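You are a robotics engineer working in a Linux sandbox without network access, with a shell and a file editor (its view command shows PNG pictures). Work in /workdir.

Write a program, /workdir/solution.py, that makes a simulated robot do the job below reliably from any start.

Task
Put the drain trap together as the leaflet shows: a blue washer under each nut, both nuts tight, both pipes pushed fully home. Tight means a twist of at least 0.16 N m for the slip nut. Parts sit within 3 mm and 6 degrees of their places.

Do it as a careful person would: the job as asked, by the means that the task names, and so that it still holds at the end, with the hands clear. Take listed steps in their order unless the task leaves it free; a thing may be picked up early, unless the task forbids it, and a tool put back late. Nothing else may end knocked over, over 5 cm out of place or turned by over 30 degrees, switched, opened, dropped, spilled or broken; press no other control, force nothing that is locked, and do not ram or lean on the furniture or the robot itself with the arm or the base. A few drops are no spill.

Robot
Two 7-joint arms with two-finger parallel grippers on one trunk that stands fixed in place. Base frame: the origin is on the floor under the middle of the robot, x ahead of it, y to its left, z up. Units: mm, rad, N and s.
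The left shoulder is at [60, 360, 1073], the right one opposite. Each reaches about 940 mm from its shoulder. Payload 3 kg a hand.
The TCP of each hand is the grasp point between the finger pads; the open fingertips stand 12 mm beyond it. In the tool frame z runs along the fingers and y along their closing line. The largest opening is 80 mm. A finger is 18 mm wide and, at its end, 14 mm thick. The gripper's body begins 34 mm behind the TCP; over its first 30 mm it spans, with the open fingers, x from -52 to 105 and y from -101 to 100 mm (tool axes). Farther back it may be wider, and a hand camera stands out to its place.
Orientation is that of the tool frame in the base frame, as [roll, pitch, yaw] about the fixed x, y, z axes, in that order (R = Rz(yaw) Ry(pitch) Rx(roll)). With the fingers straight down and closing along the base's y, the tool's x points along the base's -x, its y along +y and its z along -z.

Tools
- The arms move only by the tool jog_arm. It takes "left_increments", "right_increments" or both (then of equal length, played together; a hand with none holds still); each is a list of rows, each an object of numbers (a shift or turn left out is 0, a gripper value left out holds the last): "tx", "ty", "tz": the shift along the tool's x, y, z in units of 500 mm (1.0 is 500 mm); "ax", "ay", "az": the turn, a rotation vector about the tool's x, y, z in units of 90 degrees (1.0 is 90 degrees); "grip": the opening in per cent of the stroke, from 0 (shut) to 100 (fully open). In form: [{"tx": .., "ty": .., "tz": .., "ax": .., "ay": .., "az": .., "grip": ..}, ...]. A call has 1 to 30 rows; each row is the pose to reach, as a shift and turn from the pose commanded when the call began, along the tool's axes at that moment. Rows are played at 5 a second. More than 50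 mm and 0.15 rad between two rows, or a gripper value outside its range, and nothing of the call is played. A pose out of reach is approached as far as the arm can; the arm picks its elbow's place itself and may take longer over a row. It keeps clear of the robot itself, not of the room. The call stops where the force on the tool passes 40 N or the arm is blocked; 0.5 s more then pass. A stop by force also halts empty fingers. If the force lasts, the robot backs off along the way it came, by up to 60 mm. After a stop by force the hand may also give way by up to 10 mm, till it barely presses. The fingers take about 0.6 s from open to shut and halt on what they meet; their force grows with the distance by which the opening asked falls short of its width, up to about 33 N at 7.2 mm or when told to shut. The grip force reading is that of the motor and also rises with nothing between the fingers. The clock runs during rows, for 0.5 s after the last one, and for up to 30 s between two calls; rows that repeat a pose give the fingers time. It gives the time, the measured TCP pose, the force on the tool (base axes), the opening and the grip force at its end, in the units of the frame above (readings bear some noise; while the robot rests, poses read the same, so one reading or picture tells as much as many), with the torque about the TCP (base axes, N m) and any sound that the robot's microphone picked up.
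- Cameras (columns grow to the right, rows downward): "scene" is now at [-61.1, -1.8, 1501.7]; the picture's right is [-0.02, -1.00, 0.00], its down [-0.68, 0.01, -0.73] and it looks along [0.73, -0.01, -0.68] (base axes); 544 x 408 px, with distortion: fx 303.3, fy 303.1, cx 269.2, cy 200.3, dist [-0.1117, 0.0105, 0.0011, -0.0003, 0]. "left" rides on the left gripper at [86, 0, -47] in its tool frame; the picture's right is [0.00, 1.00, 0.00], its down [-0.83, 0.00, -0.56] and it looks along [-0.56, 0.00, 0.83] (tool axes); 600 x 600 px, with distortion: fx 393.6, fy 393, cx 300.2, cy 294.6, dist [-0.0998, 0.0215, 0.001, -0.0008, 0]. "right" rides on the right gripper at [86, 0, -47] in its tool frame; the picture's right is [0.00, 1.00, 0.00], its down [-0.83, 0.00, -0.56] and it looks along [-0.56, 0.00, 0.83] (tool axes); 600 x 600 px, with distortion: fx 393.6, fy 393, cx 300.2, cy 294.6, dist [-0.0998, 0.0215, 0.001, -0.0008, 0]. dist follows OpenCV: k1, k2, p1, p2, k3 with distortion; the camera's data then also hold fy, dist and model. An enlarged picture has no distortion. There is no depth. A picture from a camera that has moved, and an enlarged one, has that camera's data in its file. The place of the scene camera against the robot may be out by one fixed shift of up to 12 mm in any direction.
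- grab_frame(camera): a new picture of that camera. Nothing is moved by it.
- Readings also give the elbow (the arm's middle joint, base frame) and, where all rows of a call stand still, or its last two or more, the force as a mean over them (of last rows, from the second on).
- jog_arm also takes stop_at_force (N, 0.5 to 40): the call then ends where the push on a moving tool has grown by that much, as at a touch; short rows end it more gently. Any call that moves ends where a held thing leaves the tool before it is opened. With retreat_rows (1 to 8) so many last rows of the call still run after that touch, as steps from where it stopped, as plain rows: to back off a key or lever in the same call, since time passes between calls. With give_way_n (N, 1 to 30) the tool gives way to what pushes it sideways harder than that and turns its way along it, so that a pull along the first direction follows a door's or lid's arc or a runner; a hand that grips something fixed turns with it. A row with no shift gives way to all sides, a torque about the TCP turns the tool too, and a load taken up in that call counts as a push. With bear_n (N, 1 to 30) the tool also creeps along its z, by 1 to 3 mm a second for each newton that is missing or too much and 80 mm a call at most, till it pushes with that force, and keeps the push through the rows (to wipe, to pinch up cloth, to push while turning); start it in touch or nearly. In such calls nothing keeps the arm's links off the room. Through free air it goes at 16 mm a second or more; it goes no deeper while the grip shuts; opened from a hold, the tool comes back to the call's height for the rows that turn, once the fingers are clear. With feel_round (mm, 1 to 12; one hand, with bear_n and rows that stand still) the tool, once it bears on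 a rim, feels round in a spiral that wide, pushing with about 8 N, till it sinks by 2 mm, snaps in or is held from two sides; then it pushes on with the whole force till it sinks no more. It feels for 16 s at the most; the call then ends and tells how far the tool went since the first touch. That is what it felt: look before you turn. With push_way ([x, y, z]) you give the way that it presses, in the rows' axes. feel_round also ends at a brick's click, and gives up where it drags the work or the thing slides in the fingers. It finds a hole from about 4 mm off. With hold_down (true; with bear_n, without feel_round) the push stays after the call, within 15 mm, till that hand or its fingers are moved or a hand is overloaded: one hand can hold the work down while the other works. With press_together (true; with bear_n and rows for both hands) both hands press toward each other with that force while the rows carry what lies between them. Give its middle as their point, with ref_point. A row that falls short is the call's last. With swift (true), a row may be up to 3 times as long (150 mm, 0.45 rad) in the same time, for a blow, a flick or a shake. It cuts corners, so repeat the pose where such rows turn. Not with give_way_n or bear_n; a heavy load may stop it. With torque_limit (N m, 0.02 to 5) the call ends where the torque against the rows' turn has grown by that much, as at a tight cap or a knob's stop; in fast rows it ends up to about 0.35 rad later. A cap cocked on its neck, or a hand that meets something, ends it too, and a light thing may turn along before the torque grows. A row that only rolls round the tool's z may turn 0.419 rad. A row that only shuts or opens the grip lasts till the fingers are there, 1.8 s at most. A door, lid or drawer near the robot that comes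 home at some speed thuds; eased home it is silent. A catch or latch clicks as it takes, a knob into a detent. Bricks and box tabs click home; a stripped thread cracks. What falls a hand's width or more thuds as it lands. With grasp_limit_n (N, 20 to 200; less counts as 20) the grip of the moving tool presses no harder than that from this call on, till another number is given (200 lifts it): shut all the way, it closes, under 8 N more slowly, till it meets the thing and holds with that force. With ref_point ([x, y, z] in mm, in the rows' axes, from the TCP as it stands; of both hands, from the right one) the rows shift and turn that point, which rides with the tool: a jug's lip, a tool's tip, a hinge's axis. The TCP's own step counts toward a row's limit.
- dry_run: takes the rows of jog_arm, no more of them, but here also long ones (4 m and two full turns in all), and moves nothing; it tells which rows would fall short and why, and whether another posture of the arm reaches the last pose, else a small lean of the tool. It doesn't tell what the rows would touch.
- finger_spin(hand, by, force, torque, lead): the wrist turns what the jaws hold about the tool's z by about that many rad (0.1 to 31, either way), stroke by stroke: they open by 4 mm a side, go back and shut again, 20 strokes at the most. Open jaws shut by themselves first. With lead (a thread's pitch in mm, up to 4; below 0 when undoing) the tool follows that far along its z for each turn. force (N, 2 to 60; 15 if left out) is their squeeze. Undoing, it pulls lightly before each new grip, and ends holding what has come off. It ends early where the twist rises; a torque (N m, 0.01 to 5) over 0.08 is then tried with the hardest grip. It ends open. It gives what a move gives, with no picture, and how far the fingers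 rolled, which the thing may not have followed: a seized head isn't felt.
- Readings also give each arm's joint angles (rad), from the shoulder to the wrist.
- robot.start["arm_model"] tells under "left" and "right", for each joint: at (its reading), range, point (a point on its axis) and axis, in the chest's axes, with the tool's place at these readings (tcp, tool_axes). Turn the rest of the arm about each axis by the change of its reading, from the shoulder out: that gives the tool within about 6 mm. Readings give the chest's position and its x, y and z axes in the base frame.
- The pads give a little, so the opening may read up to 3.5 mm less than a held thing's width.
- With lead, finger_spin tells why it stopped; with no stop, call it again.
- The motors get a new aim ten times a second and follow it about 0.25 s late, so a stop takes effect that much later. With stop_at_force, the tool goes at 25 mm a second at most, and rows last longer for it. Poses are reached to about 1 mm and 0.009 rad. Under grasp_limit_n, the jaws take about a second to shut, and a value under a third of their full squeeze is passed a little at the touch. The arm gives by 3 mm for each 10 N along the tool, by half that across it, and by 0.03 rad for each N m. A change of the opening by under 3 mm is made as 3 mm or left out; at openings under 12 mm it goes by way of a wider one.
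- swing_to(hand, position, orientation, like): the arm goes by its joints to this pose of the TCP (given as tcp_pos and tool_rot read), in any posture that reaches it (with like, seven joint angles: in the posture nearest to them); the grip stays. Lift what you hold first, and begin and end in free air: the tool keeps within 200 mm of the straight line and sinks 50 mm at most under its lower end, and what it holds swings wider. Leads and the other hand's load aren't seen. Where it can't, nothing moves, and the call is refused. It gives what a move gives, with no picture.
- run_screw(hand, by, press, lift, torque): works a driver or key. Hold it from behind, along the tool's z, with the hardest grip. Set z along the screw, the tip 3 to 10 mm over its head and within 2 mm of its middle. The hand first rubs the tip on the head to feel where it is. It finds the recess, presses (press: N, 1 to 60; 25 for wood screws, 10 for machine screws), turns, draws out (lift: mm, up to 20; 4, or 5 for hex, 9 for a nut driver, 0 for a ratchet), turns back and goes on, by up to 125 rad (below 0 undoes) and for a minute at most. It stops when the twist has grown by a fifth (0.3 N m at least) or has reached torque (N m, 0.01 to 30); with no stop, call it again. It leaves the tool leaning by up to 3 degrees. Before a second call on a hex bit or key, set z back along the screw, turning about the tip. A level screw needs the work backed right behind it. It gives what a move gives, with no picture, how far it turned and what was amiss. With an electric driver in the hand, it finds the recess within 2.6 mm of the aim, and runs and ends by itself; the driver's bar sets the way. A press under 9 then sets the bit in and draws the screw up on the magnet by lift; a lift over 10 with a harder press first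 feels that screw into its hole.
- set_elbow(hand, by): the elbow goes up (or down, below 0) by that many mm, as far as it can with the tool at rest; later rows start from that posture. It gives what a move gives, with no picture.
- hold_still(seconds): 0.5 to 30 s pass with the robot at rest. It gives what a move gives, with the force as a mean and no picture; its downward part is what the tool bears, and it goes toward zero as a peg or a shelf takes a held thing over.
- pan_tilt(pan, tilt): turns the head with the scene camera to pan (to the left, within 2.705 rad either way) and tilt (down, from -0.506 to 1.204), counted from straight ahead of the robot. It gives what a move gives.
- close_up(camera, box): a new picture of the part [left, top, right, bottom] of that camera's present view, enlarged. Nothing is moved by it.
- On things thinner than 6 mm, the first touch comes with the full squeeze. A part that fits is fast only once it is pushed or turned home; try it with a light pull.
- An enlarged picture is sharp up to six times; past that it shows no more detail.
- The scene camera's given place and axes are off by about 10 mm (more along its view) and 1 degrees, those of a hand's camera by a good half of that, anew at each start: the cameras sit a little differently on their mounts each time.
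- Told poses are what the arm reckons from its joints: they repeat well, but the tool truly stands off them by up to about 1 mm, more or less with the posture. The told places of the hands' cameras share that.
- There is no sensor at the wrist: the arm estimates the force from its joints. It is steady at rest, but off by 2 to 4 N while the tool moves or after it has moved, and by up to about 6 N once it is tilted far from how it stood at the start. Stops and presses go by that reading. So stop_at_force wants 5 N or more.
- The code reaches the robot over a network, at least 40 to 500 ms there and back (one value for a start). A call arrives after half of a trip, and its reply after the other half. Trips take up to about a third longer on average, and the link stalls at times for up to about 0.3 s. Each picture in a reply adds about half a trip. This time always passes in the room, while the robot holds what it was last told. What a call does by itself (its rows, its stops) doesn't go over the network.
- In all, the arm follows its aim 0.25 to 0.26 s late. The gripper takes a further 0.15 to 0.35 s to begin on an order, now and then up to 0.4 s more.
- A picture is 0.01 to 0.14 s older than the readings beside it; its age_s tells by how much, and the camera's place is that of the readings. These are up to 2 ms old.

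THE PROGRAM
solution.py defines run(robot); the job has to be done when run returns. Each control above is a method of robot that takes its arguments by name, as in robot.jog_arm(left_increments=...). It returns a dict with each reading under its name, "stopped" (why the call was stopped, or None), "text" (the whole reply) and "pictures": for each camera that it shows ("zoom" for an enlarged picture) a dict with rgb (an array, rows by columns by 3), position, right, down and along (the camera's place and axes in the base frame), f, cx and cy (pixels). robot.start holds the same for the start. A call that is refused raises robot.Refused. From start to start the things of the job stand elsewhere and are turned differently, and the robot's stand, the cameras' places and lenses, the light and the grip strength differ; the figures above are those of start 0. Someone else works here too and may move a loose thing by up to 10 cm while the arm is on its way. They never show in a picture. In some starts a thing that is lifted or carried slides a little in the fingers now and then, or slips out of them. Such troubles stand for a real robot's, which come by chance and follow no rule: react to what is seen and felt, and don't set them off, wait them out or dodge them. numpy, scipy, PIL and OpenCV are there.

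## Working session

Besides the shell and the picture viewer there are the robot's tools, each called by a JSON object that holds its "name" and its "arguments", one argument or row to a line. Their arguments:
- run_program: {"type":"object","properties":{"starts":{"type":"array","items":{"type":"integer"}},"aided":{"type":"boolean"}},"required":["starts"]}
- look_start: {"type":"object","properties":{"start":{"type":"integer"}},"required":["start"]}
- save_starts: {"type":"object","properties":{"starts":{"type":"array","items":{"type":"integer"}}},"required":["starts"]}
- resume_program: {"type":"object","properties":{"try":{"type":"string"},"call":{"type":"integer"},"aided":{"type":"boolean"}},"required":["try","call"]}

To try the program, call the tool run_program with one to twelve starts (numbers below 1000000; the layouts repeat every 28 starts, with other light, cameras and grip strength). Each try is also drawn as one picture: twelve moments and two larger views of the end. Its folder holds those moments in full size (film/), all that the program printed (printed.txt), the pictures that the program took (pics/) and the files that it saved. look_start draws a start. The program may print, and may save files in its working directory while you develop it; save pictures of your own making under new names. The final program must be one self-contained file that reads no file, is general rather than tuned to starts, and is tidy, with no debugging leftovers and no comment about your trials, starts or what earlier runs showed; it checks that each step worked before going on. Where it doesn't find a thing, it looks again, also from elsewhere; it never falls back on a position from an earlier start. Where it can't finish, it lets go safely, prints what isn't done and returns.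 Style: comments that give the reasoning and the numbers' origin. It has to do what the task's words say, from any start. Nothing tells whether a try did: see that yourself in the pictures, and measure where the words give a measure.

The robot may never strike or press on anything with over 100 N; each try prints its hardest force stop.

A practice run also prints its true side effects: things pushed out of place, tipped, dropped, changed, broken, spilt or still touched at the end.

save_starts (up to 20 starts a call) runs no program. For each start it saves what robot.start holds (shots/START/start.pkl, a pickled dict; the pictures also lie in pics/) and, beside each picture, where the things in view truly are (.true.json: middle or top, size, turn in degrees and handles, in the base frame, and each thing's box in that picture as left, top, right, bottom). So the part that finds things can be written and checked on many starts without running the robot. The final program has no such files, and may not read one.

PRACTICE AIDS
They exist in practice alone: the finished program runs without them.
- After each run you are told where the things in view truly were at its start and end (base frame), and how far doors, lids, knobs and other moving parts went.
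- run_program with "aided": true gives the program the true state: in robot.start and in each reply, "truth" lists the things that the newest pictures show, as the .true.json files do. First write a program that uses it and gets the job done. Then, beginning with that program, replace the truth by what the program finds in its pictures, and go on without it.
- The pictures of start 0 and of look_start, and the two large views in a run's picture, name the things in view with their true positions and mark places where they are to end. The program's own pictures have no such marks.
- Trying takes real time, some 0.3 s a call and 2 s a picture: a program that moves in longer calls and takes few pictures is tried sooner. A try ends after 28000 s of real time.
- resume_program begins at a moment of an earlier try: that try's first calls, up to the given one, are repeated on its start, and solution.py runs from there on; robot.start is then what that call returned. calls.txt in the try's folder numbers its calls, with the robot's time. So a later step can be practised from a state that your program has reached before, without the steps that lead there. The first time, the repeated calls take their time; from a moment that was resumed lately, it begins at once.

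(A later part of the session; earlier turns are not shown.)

```bash
cd /workdir/dev; cat p4_arms.py p5_plan.py
```

```text
# ---------------------------------------------------------------------------
# The arms
# ---------------------------------------------------------------------------

DOWN = np.diag([-1.0, 1, -1])  # fingers down, camera toward the robot
STROKE = 80.0
SIDE = {"left": 1, "right": -1}
ROW_KEYS = ("tx", "ty", "tz", "ax", "ay", "az")  # in units of 500 mm and of 90 degrees


class Trouble(Exception):
    """A step did not work out."""


def attitude(yaw, lean=0.0):
    """The tool's axes: turned about the vertical, and leaning its camera side down."""
    return about(Z, yaw) @ about(Y, -lean) @ DOWN


class Arm:
    def __init__(self, robot, readings, hand):
        self.robot, self.readings, self.hand, self.side = robot, readings, hand, SIDE[hand]
        model = robot.start["arm_model"][hand]
        joints, way = np.array(model["point"]), np.array(model["tool_axes"])[2]
        self.shoulder = joints[0] + readings["chest position"]
        self.length = np.linalg.norm(joints[3] - joints[0]) + np.linalg.norm(joints[4] - joints[3])
        to_tcp = np.array(model["tcp"]) - joints[4]
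        self.wrist_back = to_tcp @ way
        self.wrist_aside = np.linalg.norm(np.cross(to_tcp, way))
        self.aim = self.tool  # the commanded pose, from which the rows of a call count
        self.mount = self.told_mount = inverse(self.tool) @ told_frame(robot.start["pictures"][hand])

    # Readings

    @property
    def tool(self):
        axes = Rotation.from_euler("xyz", self.readings[self.hand + "_tool_rot"]).as_matrix()
        return pose(self.readings[self.hand + "_tcp_pos"], axes)

    @property
    def opening(self):
        return self.readings[self.hand + "_opening"]

    def call(self, control, **arguments):
        reply = getattr(self.robot, control)(**arguments)
        self.readings.update(reply)
        return reply

    def picture(self):
        return self.call("grab_frame", camera=self.hand)["pictures"][self.hand]

    def calibrate(self, pictures):
        mount, share = find_mount(pictures, self.told_mount, self.opening)
        if share > CONFIRMED:
            self.mount = mount

    def view(self, picture, tool, opening):
        view = View(picture, tool @ self.mount)
        hide_fingers(view, tool, opening)
        return view

    def look(self):
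        return self.view(self.picture(), self.tool, self.opening)

    # Reach

    def bearing(self, point):
        """The direction from the shoulder to a point, in degrees."""
        return np.degrees(np.arctan2(point[1] - self.shoulder[1], point[0] - self.shoulder[0]))

    def wrist(self, tool):
        """The wrist stands beside the tool's axis, on the shoulder's side when the arm is stretched."""
        way = tool[:3, 2]
        back = tool[:3, 3] - self.wrist_back * way
        home = self.shoulder - back
        return back + self.wrist_aside * unit(home - (home @ way) * way)

    def slack(self, tool):
        """How many mm the arm could still stretch."""
        return self.length - np.linalg.norm(self.wrist(tool) - self.shoulder)

    def yaw(self, tool):
        """The turn about the tool's axis, counted so that it never crosses the last joint's stop."""
        x = bringing(tool[:3, 2], -Z) @ tool[:3, 0]
        middle = self.bearing(tool[:3, 3]) - 45 * self.side  # the joint's range is lopsided by 45 degrees
        return middle + (np.degrees(np.arctan2(-x[1], -x[0])) - middle + 180) % 360 - 180

    def roll(self, tool):
        """Roughly how far the last joint is from the middle of its range of +-164 degrees."""
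        return self.yaw(tool) - self.bearing(tool[:3, 3]) + 45 * self.side

    def reaches(self, tool, slack=6):
        return self.slack(tool) > slack and abs(self.roll(tool)) < 150

    def drawn_in(self, tool):
        """The pose, brought as much nearer to the shoulder as the arm needs."""
        home = unit((self.shoulder - tool[:3, 3]) * [1, 1, 0])
        return shifted(tool, home * max(5 - self.slack(tool), 0))

    # Motion

    def line(self, start, end, step=40.0, turn=7.5):
        """Poses along a straight line; the default steps stay within a row's 50 mm and 0.15 rad."""
        yaws = self.yaw(start), self.yaw(end)
        tilts = [rotation_vector(bringing(-Z, tool[:3, 2])) for tool in (start, end)]
        degrees = abs(yaws[1] - yaws[0]) + np.degrees(np.linalg.norm(tilts[1] - tilts[0]))
        count = int(max(gap(start, end)[0] / step, degrees / turn)) + 1
        return [pose(start[:3, 3] + s * (end[:3, 3] - start[:3, 3]),
                     rotation(tilts[0] + s * (tilts[1] - tilts[0])) @ attitude(yaws[0] + s * (yaws[1] - yaws[0])))
                for s in np.arange(1, count + 1) / count]

    def route(self, corners, start=None, **steps):
        corners = [self.aim if start is None else start] + list(corners)
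        return [tool for a, b in zip(corners, corners[1:]) for tool in self.line(a, b, **steps)]

    def rows(self, tools, opening=None):
        back, rows = inverse(self.aim), []
        for tool in tools:
            step = back @ tool
            values = np.r_[step[:3, 3] / 500, rotation_vector(step) / (np.pi / 2)]
            rows.append(dict(zip(ROW_KEYS, values.tolist())))
            if opening is not None:
                rows[-1]["grip"] = float(np.clip(100 * opening / STROKE, 0, 100))
        return rows

    def play(self, rows, **options):
        """Returns why the call stopped early, or None."""
        stopped = self.call("jog_arm", **{self.hand + "_increments": rows}, **options)["stopped"]
        values = np.array([rows[-1][key] for key in ROW_KEYS])
        aim = self.aim @ pose(500 * values[:3], rotation(np.pi / 2 * values[3:]))
        # Each move misses its aim by a fresh 0.3 mm, so the measured pose only trims the record of it.
        # After a stop, or a pose out of reach, the robot goes on from where it is.
        self.aim = between(aim, self.tool, 1.0 if stopped or max(gap(aim, self.tool)) > 4 else 0.2)
        return stopped

    def move(self, *corners, opening=None, **steps):
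        """Go through free air. The last pose is repeated so that the arm settles before it is read."""
        tools = self.route(corners, **steps)
        while tools:
            now, tools = tools[:29], tools[29:]
            stopped = self.play(self.rows(now + now[-1:], opening))
            if stopped:
                raise Trouble(f"the {self.hand} hand did not get through: {stopped}")
        if max(gap(self.tool, corners[-1])) > 6:
            raise Trouble(f"the {self.hand} hand fell short of its aim")

    def feel(self, tool, force, step=3.0):
        """Creep toward a pose; True if something was met on the way."""
        tools = self.route([tool], step=max(step, gap(self.aim, tool)[0] / 28))
        return self.play(self.rows(tools + tools[-1:]), stop_at_force=force) is not None

    def grip(self, opening):
        self.play(self.rows([self.aim], opening))

    def can_follow(self, *corners):
        """Ask the robot itself, which also knows its other joints' stops and its own body."""
        tools = self.route(corners, step=150, turn=35)
        try:
            return "every row is in reach" in self.robot.dry_run(
                **{self.hand + "_increments": self.rows(tools[:30])})["text"]
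        except self.robot.Refused:
            return False


# ---------------------------------------------------------------------------
# The scene as it is believed to be, and planning in it
# ---------------------------------------------------------------------------


class Part:
    def __init__(self, kind, frame):
        self.kind, self.frame = kind, frame

    @property
    def middle(self):
        return carry(self.frame, self.kind.middle)

    def distance(self, points):
        return self.kind.distance(carry(inverse(self.frame), points))

    def solid(self, points):
        return self.kind.solid(carry(inverse(self.frame), points))


def placed(edges, frame):
    return np.concatenate([carry(frame, edges[:, :1]), edges[:, 1:3] @ frame[:3, :3].T, edges[:, 3:]], 1)


def outline(parts, others):
    """The edge model of some parts as one body, in the first one's frame, less what others hide."""
    def model(eye):
        eye, rows = carry(parts[0].frame, eye), []
        for part in parts:
            edges = placed(part.kind.edges(carry(inverse(part.frame), eye)), part.frame)
            for other in others:
                if other is not part and np.linalg.norm(other.middle - part.middle) < 160:
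                    edges = unhidden(edges, eye, other.solid)
            rows.append(edges)
        return placed(np.concatenate(rows), inverse(parts[0].frame))
    return model


# Points on the hand's surface in the tool frame, from the robot's data and from pictures of it.
PAD = np.array([p for p in grid(span(8.8, 0.8), [0], np.arange(-5, 12.1, 0.5)) if abs(p[0]) + p[2] < 18.7])
PAD_MIDDLE = 3.4
FINGER = np.r_[grid([-6.6, 6.6], [0, 14.3], [12]), grid([-8.8, 0, 8.8], [0, 14.3], [-5, 9.5]),
               grid([-11, 0, 11], [26.3], [-21, -30])]
HAND = np.r_[grid([-22, 0, 22], span(100, 20), [-34]), grid([-31, 31], span(100, 20), [-60, -80, -100]),
             grid([75, 105], [-13, 13], [-34, -65]), grid([52], [-13, 13], [-62]),  # the camera and its strut
             grid([-37, -52], [-15, 15], [-35, -72]),
             np.concatenate([r * spokes(16) + z * Z for r, z in ((45, -105), (60, -130), (60, -160))])]
WRIST_RADIUS = 65.0


def finger_points(opening):
    one = FINGER + Y * opening / 2
    return np.r_[one, one * [1, -1, 1]]


class Scene:
    def __init__(self, bench):
        self.bench, self.loose = bench, []
        # Each mouth, with what has been fitted to it so far.
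        self.stacks = {which: [Part(MOUTH, bench @ mouth_frame(which))] for which in MOUTH_HEIGHTS}

    @property
    def fitted(self):
        return self.stacks["low"] + self.stacks["high"]

    @property
    def parts(self):
        return self.loose + self.fitted

    def base(self, kind, which):
        """What a part is fitted to. The tailpiece has some play, so for the red washer it counts alone."""
        stack = self.stacks[which]
        return [part for part in stack if part.kind is TAILPIECE] if kind is RED_WASHER else stack

    def seat(self, kind, which):
        """Where a part belongs in the finished trap."""
        if kind is RED_WASHER:
            frames = [part.frame for part in self.base(kind, which)] + [self.seat(TAILPIECE, which)]
            return frames[0] @ pose((TAILPIECE.height - SPIGOT) * Z)
        depth = {BLUE_WASHER: RECESS, NUT: NUT_SEATS}.get(kind, SOCKET)
        return self.stacks[which][0].frame @ pose(-depth * Z, about(Z, -90))  # the outlet points away

    def over_floor(self, points):
        """Distance to what things lie on: table, board and the two pairs of rails."""
        p = carry(inverse(self.bench), points)
        p[..., 1] = abs(p[..., 1])
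        return np.minimum.reduce([p[..., 2] + BOARD_THICKNESS, box_distance(p, (-200, -260, -50), (100, 260, 0)),
                                  box_distance(p, (-157, 96, 0), (-93, 124, RAIL_HEIGHT))])

    def from_trap(self, points, spared=()):
        """Distance to the cradle, the two pegs beside it, the bend and what is fitted to it."""
        p = carry(inverse(self.bench), points)
        found = [box_distance(p, (-34, -82, 0), (34, 82, 64)), box_distance(p, (-25, -82, 0), (25, 82, 80)),
                 cylinder_distance(p - (20, 200, 0), 16, 0, 32), cylinder_distance(p - (20, -160, 0), 16, 0, 32)]
        found += [cylinder_distance(p - mouth_frame(which)[:3, 3], MOUTH.radius, -100, -16) for which in self.stacks]
        return np.minimum.reduce(found + [part.distance(points) for part in self.fitted if part not in spared])

    def distance(self, points, spared=()):
        """Distance to all but the floor. The leaflet stands 130 mm or more behind the bend, leaning back."""
        leaflet = (carry(inverse(self.bench), points) - 130 * X) @ [-0.94, 0, 0.34]
        return np.minimum.reduce([leaflet, self.from_trap(points, spared)]
                                 + [part.distance(points) for part in self.loose if part not in spared])

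    def room(self, arm, tools, opening, spared=()):
        """For each pose, how many mm the hand has to spare beyond the doubt in the models.

        The fingers may touch the spared parts, and come right down to the floor.
        """
        def at(points):
            return np.array([carry(tool, points) for tool in tools])

        def free(points):
            return np.minimum(self.over_floor(points), self.distance(points))

        fingers, wrists = at(finger_points(opening)), np.array([arm.wrist(tool) for tool in tools])
        floor = self.over_floor(fingers).min(1)
        return np.minimum.reduce([np.where(floor > 0, np.inf, floor), self.distance(fingers, spared).min(1) - 1.5,
                                  free(at(HAND)).min(1) - 3, free(wrists) - WRIST_RADIUS])

    def way(self, arm, end, opening, load=None):
        """The lowest clear way to a pose: up, across and down. load: points of a held part (tool frame)."""
        start = arm.aim
        for level in min(start[2, 3], end[2, 3]) + np.arange(0, 400, 20):
            a, b = (shifted(tool, Z * max(level - tool[2, 3], 0)) for tool in (start, end))
            across = [arm.drawn_in(tool) for tool in [a] + arm.line(a, b, 12, 5)]
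            below = finger_points(opening) if load is None else np.r_[finger_points(opening), load]
            below = np.array([carry(tool, below) for tool in across])
            if min(self.room(arm, across, opening).min(), self.distance(below).min(), self.over_floor(below).min()) > 15:
                tools = arm.route([a, b], step=35)
                tools = tools[:-2] + arm.route(tools[-2:] + [end], ([start] + tools)[-3], step=18)  # arrive slowly
                return [arm.drawn_in(tool) for tool in tools[:-1]] + [end]
        raise Trouble(f"the {arm.hand} hand has no clear way")


PLAY = 8.0    # how much wider than a part the fingers open to let go of it
HOVER = 50.0  # from this far over a grasp, the hand's camera has the part in the middle of its picture


def over(tool, height=HOVER):
    """The pose from which the fingers come down round a part without brushing it."""
    closing = tool[:3, 1]
    return shifted(tool, height * unit(Z - (Z @ closing) * closing))


def ring_hold(lean, lowest, band):
    """The tool in a ring's frame: the pads end at the height lowest, and meet the band with their middle."""
    axes = attitude(0, lean)
    pad = PAD @ axes.T
    rise = lowest - pad[:, 2].min()
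    meeting = (pad[:, 2] + rise >= band[0]) & (pad[:, 2] + rise <= band[1])
    return pose([-pad[meeting, 0].mean(), 0, rise], axes)


def pipe_hold(point, axes):
    return pose(point - PAD_MIDDLE * axes[:, 2], axes)


def holds(kind):
    """The ways to hold a part, as (the tool in the part's frame, a cost).

    The mouths lie at the limit of an upright hand's reach. Leaning about the
    closing line gains reach and leaves the grip as it is.
    """
    leans = range(-40, 41, 5)
    if kind is BLUE_WASHER:  # it has to stand out under the fingertips to enter its recess
        return [(ring_hold(lean, 1.5, (2, 6)), (lean / 12) ** 2) for lean in leans]
    if kind is RED_WASHER:
        return [(ring_hold(lean, 6, (SPIGOT, 13)), (lean / 15) ** 2) for lean in leans]
    if kind is NUT:  # held high, the hand passes over the other mouth
        return [(ring_hold(lean, lowest, (0, 18)), (lean / 15) ** 2 + lowest / 6)
                for lean in leans for lowest in (4, 7, 10)]
    if kind is TAILPIECE:  # just under the flange; the steep leans are for one that lies
        return [(pipe_hold(88 * Z, attitude(0, lean)), abs(lean - 10) / 15) for lean in range(-80, 81, 10)]
    # With the camera low beyond the outlet, it sees the elbow's lower end and the mouth.
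    return [(pipe_hold(np.array([60, 0, ELBOW.level]), about(X, tilt) @ attitude(180, lean)),
             abs(lean - 25) / 10 + abs(tilt) / 15) for lean in (15, 25, 35) for tilt in range(-70, 71, 10)]


def spun(frame):
    return [frame @ pose(axes=about(Z, spin)) for spin in range(0, 360, 10)]


def stances(kind, frame):
    """The poses that count as the same for a part."""
    return spun(frame) if kind.symmetric else [frame]


def costs(scene, arm, tools, opening, spared, rise=HOVER):
    """How awkward it is to come down to each of these poses; infinite where it can't be done."""
    result = np.full(len(tools), np.inf)
    near = [i for i, tool in enumerate(tools) if tool[2, 2] < -0.1 and arm.reaches(tool) and arm.reaches(over(tool, rise))]
    if near:
        steps = [over(tools[i], height) for i in near for height in (0, 20, 45)]
        for i, room in zip(near, scene.room(arm, steps, opening, spared).reshape(-1, 3).min(1)):
            if room > 0:
                slack = min(arm.slack(tools[i]), arm.slack(over(tools[i], rise)))
                twist = arm.yaw(tools[i]) - arm.bearing(tools[i][:3, 3])
                result[i] = (max(12 - room, 0) / 5) ** 2 + (max(30 - slack, 0) / 15) ** 2 + (twist / 80) ** 2
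    return result


def grasps(scene, arms, parts, which):
    """Grasps that suit both where a part lies and where it goes, best first: (cost, part, arm, tool, opening)."""
    kind, found = parts[0].kind, []
    for hold, cost in sorted(holds(kind), key=lambda entry: entry[1]):
        if found and cost > found[0][0] + 1:
            break
        for arm in arms:
            tools = [frame @ hold for frame in stances(kind, scene.seat(kind, which))]
            there = costs(scene, arm, tools, kind.width + PLAY, scene.stacks[which], ENTRY[kind] + 40).min()
            for part in parts if there < np.inf else []:
                tools = [frame @ hold for frame in stances(kind, part.frame)]
                # A part that lies on a mouth is taken from there as it was put there, with the fingers at the rim.
                spared = [part] + [other for other in scene.fitted if other.distance(part.middle) < 12]
                for opening, extra in ((kind.width + 2 * PLAY, 0), (kind.width + PLAY, 1)):
                    totals = cost + there + extra + costs(scene, arm, tools, opening, spared)
                    found += [(totals[i], part, arm, tools[i], opening) for i in np.flatnonzero(totals < np.inf)]
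        found.sort(key=lambda entry: entry[0])
    return found


def strokes(scene, arms, which):
    """Ways to turn a nut, best first: (cost, arm, hold, spin at a stroke's start, degrees in a stroke)."""
    found = []
    for arm in arms:
        for hold, cost in holds(NUT):
            tools = [frame @ hold for frame in stances(NUT, scene.seat(NUT, which))]
            each = costs(scene, arm, tools, NUT.width + PLAY, scene.stacks[which], NUT_SEATS)
            for steps in (4, 6, 9, 12):
                worst = np.max([np.roll(each, i) for i in range(steps + 1)], 0)
                if worst.min() < np.inf:
                    found.append((cost + worst.min() + 30 / steps, arm, hold, 10 * worst.argmin(), 10 * steps))
    return sorted(found, key=lambda entry: entry[0])


def rake_pose(scene, arm, pipe, hold, ring, shift):
    """The best pose of the tool in which a held pipe can draw a ring along by the shift, or None.

    The pipe stands aslant, so that the lowest part of its rim dips into the
    ring's hole until it spans the hole, or nearly its own width.
    """
    chord = np.sqrt(PIPE_END ** 2 - min(ring.kind.bore, PIPE_END - 1.5) ** 2)  # from the pipe's axis
    hole, along, found = ring.middle + Z * ring.kind.height / 2, np.linspace(0, 1, 8)[:, None] * shift, []
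    for heading, slant in grid(range(0, 360, 20), (20, 30, 40, 50)):
        axes = about(Z, heading) @ about(Y, slant)
        frames = spun(pose(hole - chord * axes[:, 0], axes))
        each = costs(scene, arm, [frame @ hold for frame in frames], pipe.width, [], 25)
        for i in np.flatnonzero(each < np.inf):
            tools = [shifted(frames[i] @ hold, step) for step in along]
            skin = carry(frames[i], pipe.skin) + along[:, None]
            room = min(scene.room(arm, tools, pipe.width).min(), scene.distance(skin, [ring]).min())
            if room > 3 and scene.over_floor(skin).min() > 3 and arm.reaches(tools[-1]):
                found.append((each[i] + abs(slant - 30) / 20 + 20 / room, tools[0]))
    return min(found, key=lambda entry: entry[0])[1] if found else None
```

```bash
cd /workdir/dev; cat p6_job.py; cat dbg.py
```

```text
# ---------------------------------------------------------------------------
# The job
# ---------------------------------------------------------------------------

# The leaflet's steps. Of a pair the low mouth goes first, while the hand still clears the high one.
# The elbow turns freely in its mouth, so its direction is checked when all else is done.
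STEPS = [("fit", BLUE_WASHER, "low"), ("fit", BLUE_WASHER, "high"),
         ("fit", NUT, "low"), ("tighten", NUT, "low"), ("fit", NUT, "high"), ("tighten", NUT, "high"),
         ("fit", TAILPIECE, "high"), ("fit", ELBOW, "low"), ("fit", RED_WASHER, "high"), ("align", ELBOW, "low")]
ATTEMPTS = 7
TOUCH = 7.0  # N: just over the force reading's error in motion
PUSH = 11.0  # N: with the stop's delay about 15, and a pipe begins to slide in the fingers at 25
TWIST = 0.4  # N m: the 0.16 that is asked for, and room for the reading's error of 0.2


class Load:
    """A part in a hand. hold is the tool's pose in the part's frame."""

    def __init__(self, part, arm):
        self.part, self.kind, self.arm = part, part.kind, arm
        self.origin, self.taken = part.frame, arm.aim
        self.hold = inverse(part.frame) @ arm.tool

    @property
    def skin(self):
        return carry(inverse(self.hold), self.kind.skin)

    @property
    def held(self):
        return abs(self.arm.opening - (self.kind.width - 1.5)) < 3  # the pads give by about 1.5 mm


def level(part):
    """One picture gives a tilt to a degree or two; a part with under five lies flat."""
    axis = part.frame[:3, 2]
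    if part.kind.symmetric and abs(axis[2]) > 0.996:
        part.frame = turned(part.frame, bringing(axis, np.sign(axis[2]) * Z), part.middle)


class Job:
    def __init__(self, robot):
        readings = dict(robot.start)
        self.robot, self.arms = robot, [Arm(robot, readings, hand) for hand in HANDS]
        self.scene, self.load, self.todo = None, None, list(STEPS)

    # Getting about

    def park(self, arm):
        aside = pose(arm.shoulder + [400, 70 * arm.side, 40], DOWN)
        if gap(arm.aim, aside)[0] > 20:
            arm.move(*self.scene.way(arm, aside, STROKE), opening=STROKE)

    def travel(self, arm, tool, opening=None):
        """Go to a pose. The other arm first steps aside, unless it is two hands' widths away."""
        other = self.arms[arm is self.arms[0]]
        if min(arm.side * (end[1, 3] - other.aim[1, 3]) for end in (arm.aim, tool)) < 390 or self.load:
            self.park(other)
        skin = self.load.skin if self.load else None
        arm.move(*self.scene.way(arm, tool, max(opening or 0, arm.opening), skin), opening=opening)

    def rise(self, arm, height=HOVER):
        arm.move(arm.drawn_in(over(arm.aim, height)), step=13)

    # Looking

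    def first_look(self):
        """Calibrate the cameras and find the bend, from well above anything on a table."""
        shots = {arm: [(self.robot.start["pictures"][arm.hand], arm.tool, arm.opening)] for arm in self.arms}
        for ahead, aside, yaw in ((620, 230, 15), (700, 330, 50), (620, 170, -10), (740, 400, 80)):
            views = []
            for arm in sorted(self.arms, key=lambda arm: arm.side * arm.aim[1, 3]):
                arm.move(pose([ahead, aside * arm.side, 1140], attitude(-yaw * arm.side)), opening=STROKE)
            for arm in self.arms:
                shots[arm].append((arm.picture(), arm.tool, arm.opening))
                arm.calibrate([picture for picture, _, _ in shots[arm]])
                views += [arm.view(*shot) for shot in shots[arm][1:]]
            bench = find_bench(views) if len(views) > 2 else None
            if bench is not None:
                self.scene = Scene(bench)
                return views
        raise Trouble("the trap bend was not found")

    def survey(self, views=()):
        """Find the parts that are still loose, looking from more and more places until all are found."""
        views, wanted = list(views), [kind for action, kind, _ in self.todo if action == "fit"]
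        places = [(-170, 200, 380, 15), (-30, 290, 340, 70), (-150, 60, 330, 0), (0, 150, 330, 90),
                  (-150, 330, 380, -20), (-300, 200, 380, 0)]
        for ahead, aside, above, yaw in places[bool(views):] if wanted else []:
            for arm in sorted(self.arms, key=lambda arm: -arm.aim[0, 3]):
                place = carry(self.scene.bench, [ahead, aside * arm.side, above])
                self.travel(arm, arm.drawn_in(pose(place, attitude(-yaw * arm.side))), STROKE)
                views.append(arm.look())
            if len(views) > 2:
                self.scene.loose = [Part(*found) for found in find_parts(views, self.scene, wanted)]
                if len(self.scene.loose) == len(wanted):
                    break

    def measure(self, views, parts, doubt, tilt):
        """Refit some parts as one body that may be out by doubt (mm) and tilt (degrees). False if it isn't there."""
        kind, before = parts[0].kind, parts[0].frame
        model = outline(parts, self.scene.parts + ([self.load.part] if self.load else []))
        frame = search(views[-1], model, [before], grid(span(doubt, 1), span(doubt, 1), span(2, 2)), 3.0)
        loose = [2, 2, 2, tilt, tilt, 0 if kind.symmetric else tilt]
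        frame, share = fit(views, model, frame, loose, pivot=kind.middle)
        if share > CONFIRMED:
            for part in parts:
                part.frame = frame @ inverse(before) @ part.frame
        return share > CONFIRMED

    def look_at_load(self):
        """Measure the hold anew: a part can slide between the pads, and turn about their closing line."""
        load, kind = self.load, self.load.kind
        view, tool = load.arm.look(), load.arm.tool
        if not load.held:
            raise Trouble(f"the {kind.name} is not in the fingers")
        load.part.frame = before = tool @ inverse(load.hold)
        model, loose = outline([load.part], self.scene.parts), [2, 2, 2, 4, 4, 0 if kind.symmetric else 4]
        frames = [turned(before, about(tool[:3, 1], degrees), tool[:3, 3]) for degrees in span(24, 3)]
        slid = search(view, model, frames, grid(span(12, 1), [0], span(12, 1)) @ tool[:3, :3].T, 3.0)
        frame, share = max((fit([view], model, first, loose, pivot=load.hold[:3, 3]) for first in (before, slid)),
                           key=lambda entry: entry[1])
        if share < 0.7 * CONFIRMED:
            raise Trouble(f"the {kind.name} is not seen in the fingers")
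        load.part.frame, load.hold = frame, inverse(frame) @ tool
        return view

    def seated(self, part, which):
        """Whether a part sits as it should when let go: a nut on top of its thread, the others home."""
        off = inverse(self.scene.seat(part.kind, which)) @ part.frame
        rest = (NUT_SEATS - NUT_RESTS) * (part.kind is NUT)
        # The pipes lean by up to 4 degrees in their mouths. A washer that hangs on its rim leans by nearly 4.
        most = 6 if part.kind in (TAILPIECE, ELBOW) else 3
        return angle(off[:3, 2], Z) < most and np.hypot(*off[:2, 3]) < 3 and abs(off[2, 3] - rest) < 2.5

    # Handling

    def pick(self, parts, which):
        """Take up the handiest of some like parts, with a hold that suits the mouth."""
        kind = parts[0].kind
        for part in parts:
            level(part)
        for _, part, arm, tool, opening in grasps(self.scene, self.arms, parts, which)[:25]:
            if arm.can_follow(over(tool), tool):
                break
        else:
            raise Trouble(f"no grasp reaches the {kind.name}")
        hold = inverse(part.frame) @ tool
        self.travel(arm, over(tool), opening)
        for height in (20, None):
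            if not self.measure([arm.look()], [part], 6, 4):
                raise Trouble(f"the {kind.name} is no longer where it was seen")
            level(part)
            if height:
                arm.move(over(part.frame @ hold, height), step=10)
        if arm.feel(part.frame @ hold, TOUCH, 5) and gap(arm.tool, part.frame @ hold)[0] > 3:
            raise Trouble(f"the fingers met something beside the {kind.name}")
        arm.grip(kind.width - 8)  # the full squeeze
        self.load = Load(part, arm)
        self.scene.loose.remove(part)
        self.rise(arm)
        self.look_at_load()

    def release(self):
        load, self.load = self.load, None
        load.part.frame = load.arm.tool @ inverse(load.hold)
        self.scene.loose.append(load.part)
        load.arm.grip(load.kind.width + PLAY + 6 * (load.kind is TAILPIECE))  # its flange has to pass
        self.rise(load.arm)

    def put_back(self):
        """Set the load down where it was taken from."""
        load, arm = self.load, self.load.arm
        tools = [load.taken] + [frame @ load.hold for frame in stances(load.kind, load.origin)]
        each = costs(self.scene, arm, tools, load.kind.width + PLAY, self.scene.fitted)
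        tool = tools[np.argmin(np.r_[1e6, each[1:]])]  # as it was taken, if the hold it has now allows nothing else
        self.travel(arm, over(tool))
        arm.feel(shifted(tool, -2 * Z), TOUCH)
        self.release()

    def let_go(self):
        """Whatever went wrong, end with both hands empty and off the work."""
        if self.load and self.load.held:
            self.rise(self.load.arm)
            self.put_back()
        self.load = None
        for arm in self.arms:
            if arm.aim[2, 3] < self.scene.bench[2, 3] + 300:
                arm.grip(min(arm.opening + 10, STROKE))
                self.rise(arm)

    def lower(self, which):
        """Bring the load over its mouth, line the two up in the same pictures, and lower it until it stops."""
        load, kind, arm, scene = self.load, self.load.kind, self.load.arm, self.scene
        spins = stances(kind, pose())
        each = costs(scene, arm, [scene.seat(kind, which) @ spin @ load.hold for spin in spins],
                     kind.width + PLAY, scene.stacks[which], ENTRY[kind] + 20)
        if each.min() == np.inf:
            raise Trouble(f"the {kind.name} can't be fitted the way it is held")

        def tool(height):
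            return shifted(scene.seat(kind, which), height * Z) @ spins[each.argmin()] @ load.hold

        def height(points):
            return (carry(arm.tool, points)[..., 2] - scene.seat(kind, which)[2, 3]).min()

        self.travel(arm, arm.drawn_in(tool(ENTRY[kind] + 40)))
        for then in (20, 4):
            if not self.measure([self.look_at_load()], scene.base(kind, which), 5, 2 * (kind is RED_WASHER)):
                print(f"the {which} mouth was not made out")
            arm.move(tool(ENTRY[kind] + then), step=10)
        for nudge in [0 * X] + list(1.2 * spokes(5)[[0, 2, 4, 1, 3]]):
            self.look_at_load()
            arm.move(shifted(tool(ENTRY[kind] + 2), nudge), step=5)
            arm.feel(shifted(tool(-12), nudge), PUSH if kind in (TAILPIECE, ELBOW) else TOUCH, 2)
            left = height(inverse(load.hold)[:3, 3])
            if kind in (BLUE_WASHER, RED_WASHER):  # the fingertips stop on the rim, and it drops the rest of the way
                left = min(left, height(finger_points(arm.opening)) - ENTRY[kind])
            if left < 2 + (NUT_SEATS - NUT_RESTS) * (kind is NUT):
                return
            arm.move(shifted(arm.aim, Z * (ENTRY[kind] + 5 - height(inverse(load.hold)[:3, 3]))), step=8)
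        raise Trouble(f"the {kind.name} does not go down at the {which} mouth")

    # Parts behind the bend, where no hand can get at them

    def reachable(self, ring, which):
        """Whether a ring can be grasped once the pipes are out of the way."""
        scene = copy.copy(self.scene)
        scene.loose = [ring] if ring.kind is RED_WASHER else scene.loose
        level(ring)
        return bool(grasps(scene, self.arms, [ring], which))

    def plan_rake(self, ring, which):
        """The shortest clear pull after which the ring can be grasped, and the tool's pose for it."""
        load, scene = self.load, copy.copy(self.scene)
        scene.loose = [part for part in scene.loose if part is not ring]
        if ring.kind is not RED_WASHER:  # the pipe will go back to its place
            scene.loose.append(Part(load.kind, load.origin))
        skin = carry(ring.frame, ring.kind.skin)
        shifts = grid([0, -25, -60], load.arm.side * np.arange(0, 200, 30), [0]) @ scene.bench[:3, :3].T
        for shift in sorted(shifts, key=np.linalg.norm)[1:]:
            beyond = shift + 15 * unit(shift)  # the ring trails the pipe
            if (scene.distance(skin + np.linspace(0.1, 1, 15)[:, None, None] * beyond).min() > 3
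                    and grasps(scene, self.arms, [Part(ring.kind, shifted(ring.frame, shift))], which)):
                tool = rake_pose(self.scene, load.arm, load.kind, load.hold, ring, beyond)
                if tool is not None and load.arm.can_follow(over(tool, 25), tool, shifted(tool, beyond)):
                    return tool, beyond
        return None, None

    def rake(self, ring, which):
        """Draw a ring into reach with the pipe that is in the hand."""
        load, arm = self.load, self.load.arm
        for _ in range(3):
            tool, shift = (None, None) if self.reachable(ring, which) else self.plan_rake(ring, which)
            if tool is None:
                return
            pipe = shifted(tool @ inverse(load.hold), -ring.middle)
            self.travel(arm, shifted(tool, 25 * Z))
            self.measure([self.look_at_load()], [ring], 6, 0)
            tool = shifted(pipe, ring.middle) @ load.hold
            arm.move(shifted(tool, 10 * Z), step=8)
            arm.feel(shifted(tool, -Z), TOUCH, 2)
            start = arm.aim
            arm.feel(shifted(start, shift), PUSH, 5)
            along = np.linspace(0, 1.1, 80)[:, None] * (arm.aim - start)[:3, 3]
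            arm.move(shifted(arm.aim, 30 * Z), step=10)
            view = self.look_at_load()
            shifts = (along[:, None] + span(9, 1.5)[:, None] * np.cross(Z, unit(shift))).reshape(-1, 3)
            before, ring.frame = ring.frame, search(view, ring.kind.edges, [ring.frame], shifts, 3.0)
            if not self.measure([view], [ring], 3, 0):
                ring.frame = before

    # The steps

    def fit(self, kind, which):
        scene = self.scene
        parts = [part for part in scene.loose if part.kind is kind]
        if not parts:
            raise Trouble(f"no {kind.name} was found")
        part = next((part for part in parts if self.seated(part, which)), None)
        if part is None:
            if kind in (BLUE_WASHER, NUT) and not any(self.reachable(part, which) for part in parts):
                self.fetch(parts[0], which)
            self.pick(parts, which)
            part, arm = self.load.part, self.load.arm
            for ring in list(scene.loose):
                if kind in (TAILPIECE, ELBOW) and ring.kind is RED_WASHER:
                    self.rake(ring, "high")
            self.lower(which)
            self.release()
            if not (self.measure([arm.look()], [part], 3, 4) and self.seated(part, which)):
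                raise Trouble(f"the {kind.name} does not sit right at the {which} mouth")
        if kind in (BLUE_WASHER, NUT):
            part.frame = shifted(scene.seat(kind, which), Z * (NUT_SEATS - NUT_RESTS) * (kind is NUT))
        scene.loose.remove(part)
        scene.stacks[which].append(part)

    def fetch(self, ring, which):
        """Borrow the pipe on the ring's side of the bend to rake it out."""
        high = carry(inverse(self.scene.bench), ring.middle)[1] > MOUTH_SPACING / 4
        pipes = [part for part in self.scene.loose if part.kind is (TAILPIECE if high else ELBOW)]
        if pipes:
            self.pick(pipes, "high" if high else "low")
            self.rake(ring, which)
            self.put_back()

    def tighten(self, kind, which):
        """Screw the nut down stroke by stroke, until two fresh grips in a row stall at the twist."""
        scene, nut, travel = self.scene, self.scene.stacks[which][-1], NUT_SEATS - NUT_RESTS

        def tool(spin, height):
            return scene.seat(kind, which) @ pose(height * Z, about(Z, first - spin)) @ hold

        def arc(start, end, pace):
            return [tool(*at) for at in np.linspace(start, end, int(abs(end[0] - start[0]) / pace) + 2)[1:]]

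        for _, arm, hold, first, most in strokes(scene, self.arms, which)[:25]:
            if arm.can_follow(over(tool(0, travel)), *arc((0, travel), (most, 0), 20)):
                break
        else:
            raise Trouble(f"no hand can turn the nut at the {which} mouth")
        height = (nut.frame - scene.seat(kind, which))[2, 3]
        self.travel(arm, over(tool(0, height)), kind.width + PLAY)
        for then in (20, 12):
            if not self.measure([arm.look()], scene.stacks[which], 4, 0):
                raise Trouble(f"the nut is not seen on the {which} mouth")
            arm.move(over(tool(0, height), then), step=10)
        arm.feel(tool(0, height), TOUCH, 5)
        fall, spin, stalls = travel / (360 * NUT_TURNS), 0, 0
        left = height / fall
        while stalls < 2 and left > -540:
            # The twist rises within the thread's last 15 degrees; from there on it goes slowly, not to overshoot.
            sweep, pace = (min(most, left - 20), 7.5) if left > 35 else (min(most, 50), 2)
            back = arc((spin, height), (0, height - 0.5), 20)  # that half millimetre presses it onto the thread
            arm.play(arm.rows([arm.aim] + back, kind.width + PLAY) + arm.rows(back[-1:]) + arm.rows(back[-1:], 0),
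                     swift=True)
            if abs(arm.opening - kind.width) > 4:
                raise Trouble(f"the fingers did not close on the nut at the {which} mouth")
            turn = arc((0, height - 0.5), (sweep, max(left - sweep, 0) * fall - 0.5), pace)
            stopped = arm.play(arm.rows(turn), torque_limit=TWIST)
            spin = gap(arm.tool, back[-1])[1]
            stalls = stalls + 1 if stopped and spin < 15 else 0  # the bend's play and the pads' give make up 8
            left -= spin
            height = max(left, 0) * fall
            nut.frame = shifted(scene.seat(kind, which), height * Z)
        arm.grip(kind.width + PLAY)
        self.rise(arm)
        self.measure([arm.look()], [nut], 2, 3)
        height = (nut.frame - scene.seat(kind, which))[2, 3]
        nut.frame = shifted(scene.seat(kind, which), Z * np.clip(height, 0, travel) * (height > 2.5))
        if stalls < 2 or height > 2.5:
            raise Trouble(f"the nut at the {which} mouth is not down and tight")

    def align(self, kind, which):
        """See that the outlet points straight away from the bend, and turn the elbow if it doesn't."""
        scene, elbow = self.scene, self.scene.stacks[which][-1]
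        opening = kind.width + 3 * PLAY
        ways = [(cost + costs(scene, arm, [elbow.frame @ hold], opening, [elbow])[0], arm, hold)
                for arm in self.arms for hold, cost in holds(kind)]
        cost, arm, hold = min(ways, key=lambda entry: entry[0])
        if cost == np.inf:
            raise Trouble("no hand can turn the elbow")
        self.travel(arm, over(elbow.frame @ hold), opening)
        for _ in range(4):
            view, axis = arm.look(), scene.seat(kind, which)[:3, 3]
            swings = [turned(elbow.frame, about(Z, degrees), axis) for degrees in span(30, 1)]
            elbow.frame = search(view, outline([elbow], scene.parts), swings, grid(*3 * [span(1.5, 1.5)]), 3.0)
            if not self.measure([view], [elbow], 2, 4):
                raise Trouble("the elbow is not seen in its mouth")
            outlet = (inverse(scene.seat(kind, which)) @ elbow.frame)[:3, 0]
            swing = np.degrees(np.arctan2(outlet[1], outlet[0]))
            if abs(swing) < 1.2:  # the outlet's end is then within 2 mm of its place
                return
            arm.move(over(elbow.frame @ hold, 30), step=10)
            arm.feel(elbow.frame @ hold, TOUCH, 5)
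            arm.grip(kind.width - 4)
            elbow.frame = turned(elbow.frame, about(Z, -swing), axis)
            arm.move(elbow.frame @ hold, step=3)
            arm.grip(opening)
            self.rise(arm)
        raise Trouble("the elbow does not stay in line")

    def attempt(self, action, kind, which):
        """After any trouble the hands let go and all loose parts are looked for anew."""
        for tries in range(ATTEMPTS):
            try:
                if tries:
                    self.let_go()
                    self.survey()
                return getattr(self, action)(kind, which)
            except (Trouble, self.robot.Refused) as trouble:
                print(trouble)
        raise Trouble(f"{ATTEMPTS} attempts failed")

    def run(self):
        try:
            self.survey(self.first_look())
            while self.todo:
                self.attempt(*self.todo[0])
                self.todo.pop(0)
        except (Trouble, self.robot.Refused) as trouble:
            print(f"Giving up: {trouble}")
        try:
            if self.scene:
                self.let_go()
                for arm in self.arms:
                    self.park(arm)
        except (Trouble, self.robot.Refused) as trouble:
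            print(f"The hands may not be clear: {trouble}")
        for action, kind, which in self.todo:
            print(f"Not done: {action} the {kind.name} at the {which} mouth")
        if not self.todo:
            print("The trap is together.")


def run(robot):
    Job(robot).run()


# ======================= development only =======================
import pickle, time, traceback, builtins
np.set_printoptions(precision=2, suppress=True, linewidth=220)
_D = dict(n=0, views=[], fits=[], t0=time.time(), truth={})
def note(*a):
    with open('log.txt', 'a') as f: builtins.print(*a, file=f)
def print(*a):
    note('PRINT', *a); builtins.print(*a)
_call = Arm.call
def _logged(self, control, **k):
    try: r = _call(self, control, **k)
    except Exception as e:
        note('REFUSED', control, e); raise
    _D['n'] += 1; h = self.hand; L = self.readings
    if control != 'grab_frame':
        extra = [l[:200] for l in r['text'].split('\n') if not l.startswith(('time', 'left_', 'right_', 'chest', 'head', 'left joints', 'right joints', 'stopped'))]
        who = '/'.join(f.name for f in traceback.extract_stack()[-6:-1] if f.name not in ('play', 'run', '<module>', 'go', '_run'))
        note(' ', _D['n'], L['time'], who, h[0], {a: b for a, b in k.items() if 'incr' not in a} or '', L[h + '_tcp_pos'], 'y%.1f t%.1f' % (self.yaw(self.tool), angle(self.tool[:3, 2], -Z)), 'F', L[h + '_wrist_force'], 'T', L[h + '_wrist_torque'], 'E', L[h + '_elbow'], 'o', L[h + '_opening'], L[h + '_gripper_force'], ('STOP ' + r['stopped'][:120]) if r.get('stopped') else '', extra or '')
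    for t in [t for t in r.get('truth') or [] if 'tilt' in t]:
        key = (t['name'], tuple(t['centre']), t['tilt'], t['yaw'] if 'elbow' in t['name'] else 0)
        if key not in _D['truth']:
            _D['truth'][key] = 1; note('      TRUE', t['name'], t['centre'], 'yaw', t['yaw'], 'tilt', t['tilt'], t['foot_top_z'])
    return r
Arm.call = _logged
_can = Arm.can_follow
def _can_follow(self, *c):
    ok = _can(self, *c)
    if not ok: note('   cannot follow', self.hand, c[-1][:3, 3], 'y%.0f t%.0f' % (self.yaw(c[-1]), angle(c[-1][:3, 2], -Z)), 'slack %.0f' % self.slack(c[-1]), _D.get('dry', '')[:300])
    return ok
Arm.can_follow = _can_follow
_view = Arm.view
def _kept(self, picture, tool, opening):
    v = _view(self, picture, tool, opening); v.id = len(_D['views'])
    p = {k: x for k, x in picture.items() if k != 'rgb'}; p['jpg'] = cv2.imencode('.jpg', picture['rgb'][..., ::-1], [1, 97, cv2.IMWRITE_JPEG_SAMPLING_FACTOR, cv2.IMWRITE_JPEG_SAMPLING_FACTOR_444])[1]
    _D['views'].append((self.hand, p, tool, opening, self.mount, _D['n'])); return v
Arm.view = _kept
_fit = fit
def fit(views, model, frame, loose, *a, **k):
    out = _fit(views, model, frame, loose, *a, **k)
    names = [f.name for f in traceback.extract_stack()]
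    if hasattr(views[0], 'id') and not any(n.startswith('find_') for n in names):
        v = views[-1]; e = model(carry(inverse(out[0]), v.eye)); i = len(_D['fits'])
        _D['fits'].append((v.id, out[0], e.astype('f4'), out[1], _D.get('what')))
        note('    fit', i, 'view', v.id, _D.get('what'), out[0][:3, 3], 'd', out[0][:3, 3] - _D['before'][:3, 3], 'axis', np.degrees(out[0][:2, 2]), 'yaw %.1f' % np.degrees(np.arctan2(out[0][1, 0], out[0][0, 0])), 'share %.2f' % out[1])
    return out
_outline = outline
def outline(parts, others):
    _D['what'] = '+'.join(p.kind.name.replace(' ', '_') for p in parts); _D['before'] = parts[0].frame; return _outline(parts, others)
_find_parts, _find_bench, _find_mount = find_parts, find_bench, find_mount
def find_parts(views, *a):
    t = time.time(); out = _find_parts(views, *a); note('find_parts', [v.id for v in views], '%.0fs' % (time.time() - t))
    for k, f in out: note('    ', k.name, carry(f, k.middle), f[:3, 2])
    return out
def find_bench(views):
    out = _find_bench(views); note('bench', [v.id for v in views], None if out is None else (out[:3, 3], np.degrees(rotation_vector(out)))); return out
def find_mount(p, told, o):
    out = _find_mount(p, told, o); note('mount', out[0][:3, 3] - told[:3, 3], np.degrees(rotation_vector(inverse(told) @ out[0])), '%.2f' % out[1]); return out
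_seated = Job.seated
def _seated2(self, part, which):
    ok = _seated(self, part, which); off = inverse(self.scene.seat(part.kind, which)) @ part.frame
    if np.linalg.norm(off[:3, 3]) < 40: note('SEAT', ok, part.kind.name, which, off[:3, 3], 'tilt %.1f' % angle(off[:3, 2], Z))
    return ok
Job.seated = _seated2
_attempt = Job.attempt
def _attempt2(self, *step):
    note('STEP', _D['n'], step[0], step[1].name, step[2], 'real %.0f' % (time.time() - _D['t0']))
    sc = self.scene
    _D.setdefault('states', {})[_D['n']] = dict(bench=sc.bench, loose=[(p.kind.name, p.frame) for p in sc.loose], stacks={w: [(p.kind.name, p.frame) for p in s] for w, s in sc.stacks.items()},
        todo=[(a, k.name, w) for a, k, w in self.todo], arms=[{k: v for k, v in a.__dict__.items() if k not in ('robot', 'readings')} for a in self.arms])
    pickle.dump(_D['states'], open('states.pkl', 'wb'))
    return _attempt(self, *step)
Job.attempt = _attempt2
_run = run
class _Robot:
    def __init__(s, r): s._r = r
    def __getattr__(s, n): return getattr(s._r, n)
    def dry_run(s, **k):
        _D['n'] += 1
        try: r = s._r.dry_run(**k)
        except Exception as e: _D['dry'] = 'refused ' + str(e); raise
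        _D['dry'] = r['text']; return r
def run(robot):
    try: _run(_Robot(robot))
    except Exception: note(traceback.format_exc()); builtins.print('CRASH', traceback.format_exc()[-300:])
    finally:
        note('END real %.0f cpu %.0f' % (time.time() - _D['t0'], time.process_time()))
        pickle.dump((_D['views'], _D['fits']), open('dbg.pkl', 'wb'))
```

{"name": "run_program", "arguments": {
  "starts": [0,1,10],
  "aided": true
}}

```text
start 0: the program ran to its end; ended at 616 s after 312 calls; force stops 0; side effects: none; picture: runs/017_start0/film.png
truly, at the start (base frame, mm): slip washer middle [668.0, 125.0, 770.0], turned -90.0 degrees; slip washer middle [668.0, -95.0, 770.0], turned -90.0 degrees; flanged tailpiece middle [844.0, 198.0, 812.0], turned -80.0 degrees; outlet elbow middle [813.0, -185.0, 815.0], turned -90.0 degrees; flange washer middle [607.0, 224.0, 764.0], turned 95.0 degrees; slip nut middle [678.0, 225.0, 768.0], turned -90.0 degrees; slip nut middle [738.0, -182.0, 768.0], turned -122.0 degrees; trap bend middle [793.0, 15.0, 832.0], turned -90.0 degrees
truly, at the end (base frame, mm): slip washer middle [793.0, 60.0, 907.0], turned -105.0 degrees; slip washer middle [793.0, -30.0, 877.0], turned -89.0 degrees; flanged tailpiece middle [794.0, 61.0, 930.0], turned -82.0 degrees; outlet elbow middle [794.0, -70.0, 902.0], turned -90.0 degrees; flange washer middle [793.0, 61.0, 982.0], turned 85.0 degrees; slip nut middle [793.0, 60.0, 905.0], turned -99.0 degrees; slip nut middle [793.0, -30.0, 875.0], turned -79.0 degrees
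the blue washer does not sit right at the low mouth
the low mouth was not made out
the low mouth was not made out
the blue washer does not go down at the low mouth
The trap is together.

start 1: the program ran to its end; ended at 517 s after 256 calls; force stops 0; side effects: none; picture: runs/017_start1/film.png
truly, at the start (base frame, mm): slip washer middle [668.0, 175.0, 770.0], turned -90.0 degrees; slip washer middle [668.0, -45.0, 770.0], turned -90.0 degrees; flanged tailpiece middle [743.0, 225.0, 812.0], turned 0.0 degrees; outlet elbow middle [813.0, -135.0, 815.0], turned -90.0 degrees; flange washer middle [888.0, 44.0, 764.0], turned 177.0 degrees; slip nut middle [694.0, 107.0, 768.0], turned 93.0 degrees; slip nut middle [715.0, -160.0, 768.0], turned 34.0 degrees; trap bend middle [793.0, 65.0, 832.0], turned -90.0 degrees; trap board middle [743.0, 65.0, 789.0], turned -90.0 degrees
truly, at the end (base frame, mm): slip washer middle [794.0, 111.0, 907.0], turned -94.0 degrees; slip washer middle [793.0, 20.0, 877.0], turned -99.0 degrees; flanged tailpiece middle [793.0, 111.0, 930.0], turned -11.0 degrees; outlet elbow middle [792.0, -20.0, 902.0], turned -90.0 degrees; flange washer middle [792.0, 111.0, 982.0], turned -173.0 degrees; slip nut middle [793.0, 20.0, 875.0], turned 43.0 degrees; slip nut middle [793.0, 110.0, 905.0], turned 54.0 degrees
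The trap is together.

start 10: the program ran to its end; ended at 651 s after 201 calls; force stops 0; side effects: none; picture: runs/017_start10/film.png
truly, at the start (base frame, mm): slip washer middle [668.0, 125.0, 770.0], turned -90.0 degrees; slip washer middle [668.0, -95.0, 770.0], turned -90.0 degrees; flanged tailpiece middle [796.0, 343.0, 761.0], turned 169.0 degrees; outlet elbow middle [813.0, -185.0, 815.0], turned -90.0 degrees; flange washer middle [602.0, -186.0, 764.0], turned -23.0 degrees; slip nut middle [584.0, 130.0, 764.0], turned -87.0 degrees; slip nut middle [678.0, -195.0, 768.0], turned -90.0 degrees; trap bend middle [793.0, 15.0, 832.0], turned -90.0 degrees; trap board middle [743.0, 15.0, 789.0], turned -90.0 degrees
truly, at the end (base frame, mm): slip washer middle [793.0, 59.0, 914.0], turned -26.0 degrees; slip washer middle [794.0, -30.0, 877.0], turned -84.0 degrees; flanged tailpiece middle [796.0, 343.0, 761.0], turned 169.0 degrees; outlet elbow middle [813.0, -185.0, 815.0], turned -90.0 degrees; flange washer middle [602.0, -186.0, 764.0], turned -23.0 degrees; slip nut middle [583.0, 130.0, 764.0], turned -87.0 degrees; slip nut middle [678.0, -195.0, 768.0], turned -90.0 degrees
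the blue washer does not sit right at the high mouth
the left hand did not get through: stopped in row 2 (left hand): the held thing left the tool; the commanded pose is now the measured one
the blue washer is no longer where it was seen
the blue washer is no longer where it was seen
the blue washer is no longer where it was seen
the blue washer is no longer where it was seen
the blue washer is no longer where it was seen
Giving up: 7 attempts failed
Not done: fit the blue washer at the high mouth
Not done: fit the slip nut at the low mouth
Not done: tighten the slip nut at the low mouth
Not done: fit the slip nut at the high mouth
Not done: tighten the slip nut at the high mouth
Not done: fit the tailpiece at the high mouth
Not done: fit the outlet elbow at the low mouth
Not done: fit the red washer at the high mouth
Not done: align the outlet elbow at the low mouth
```

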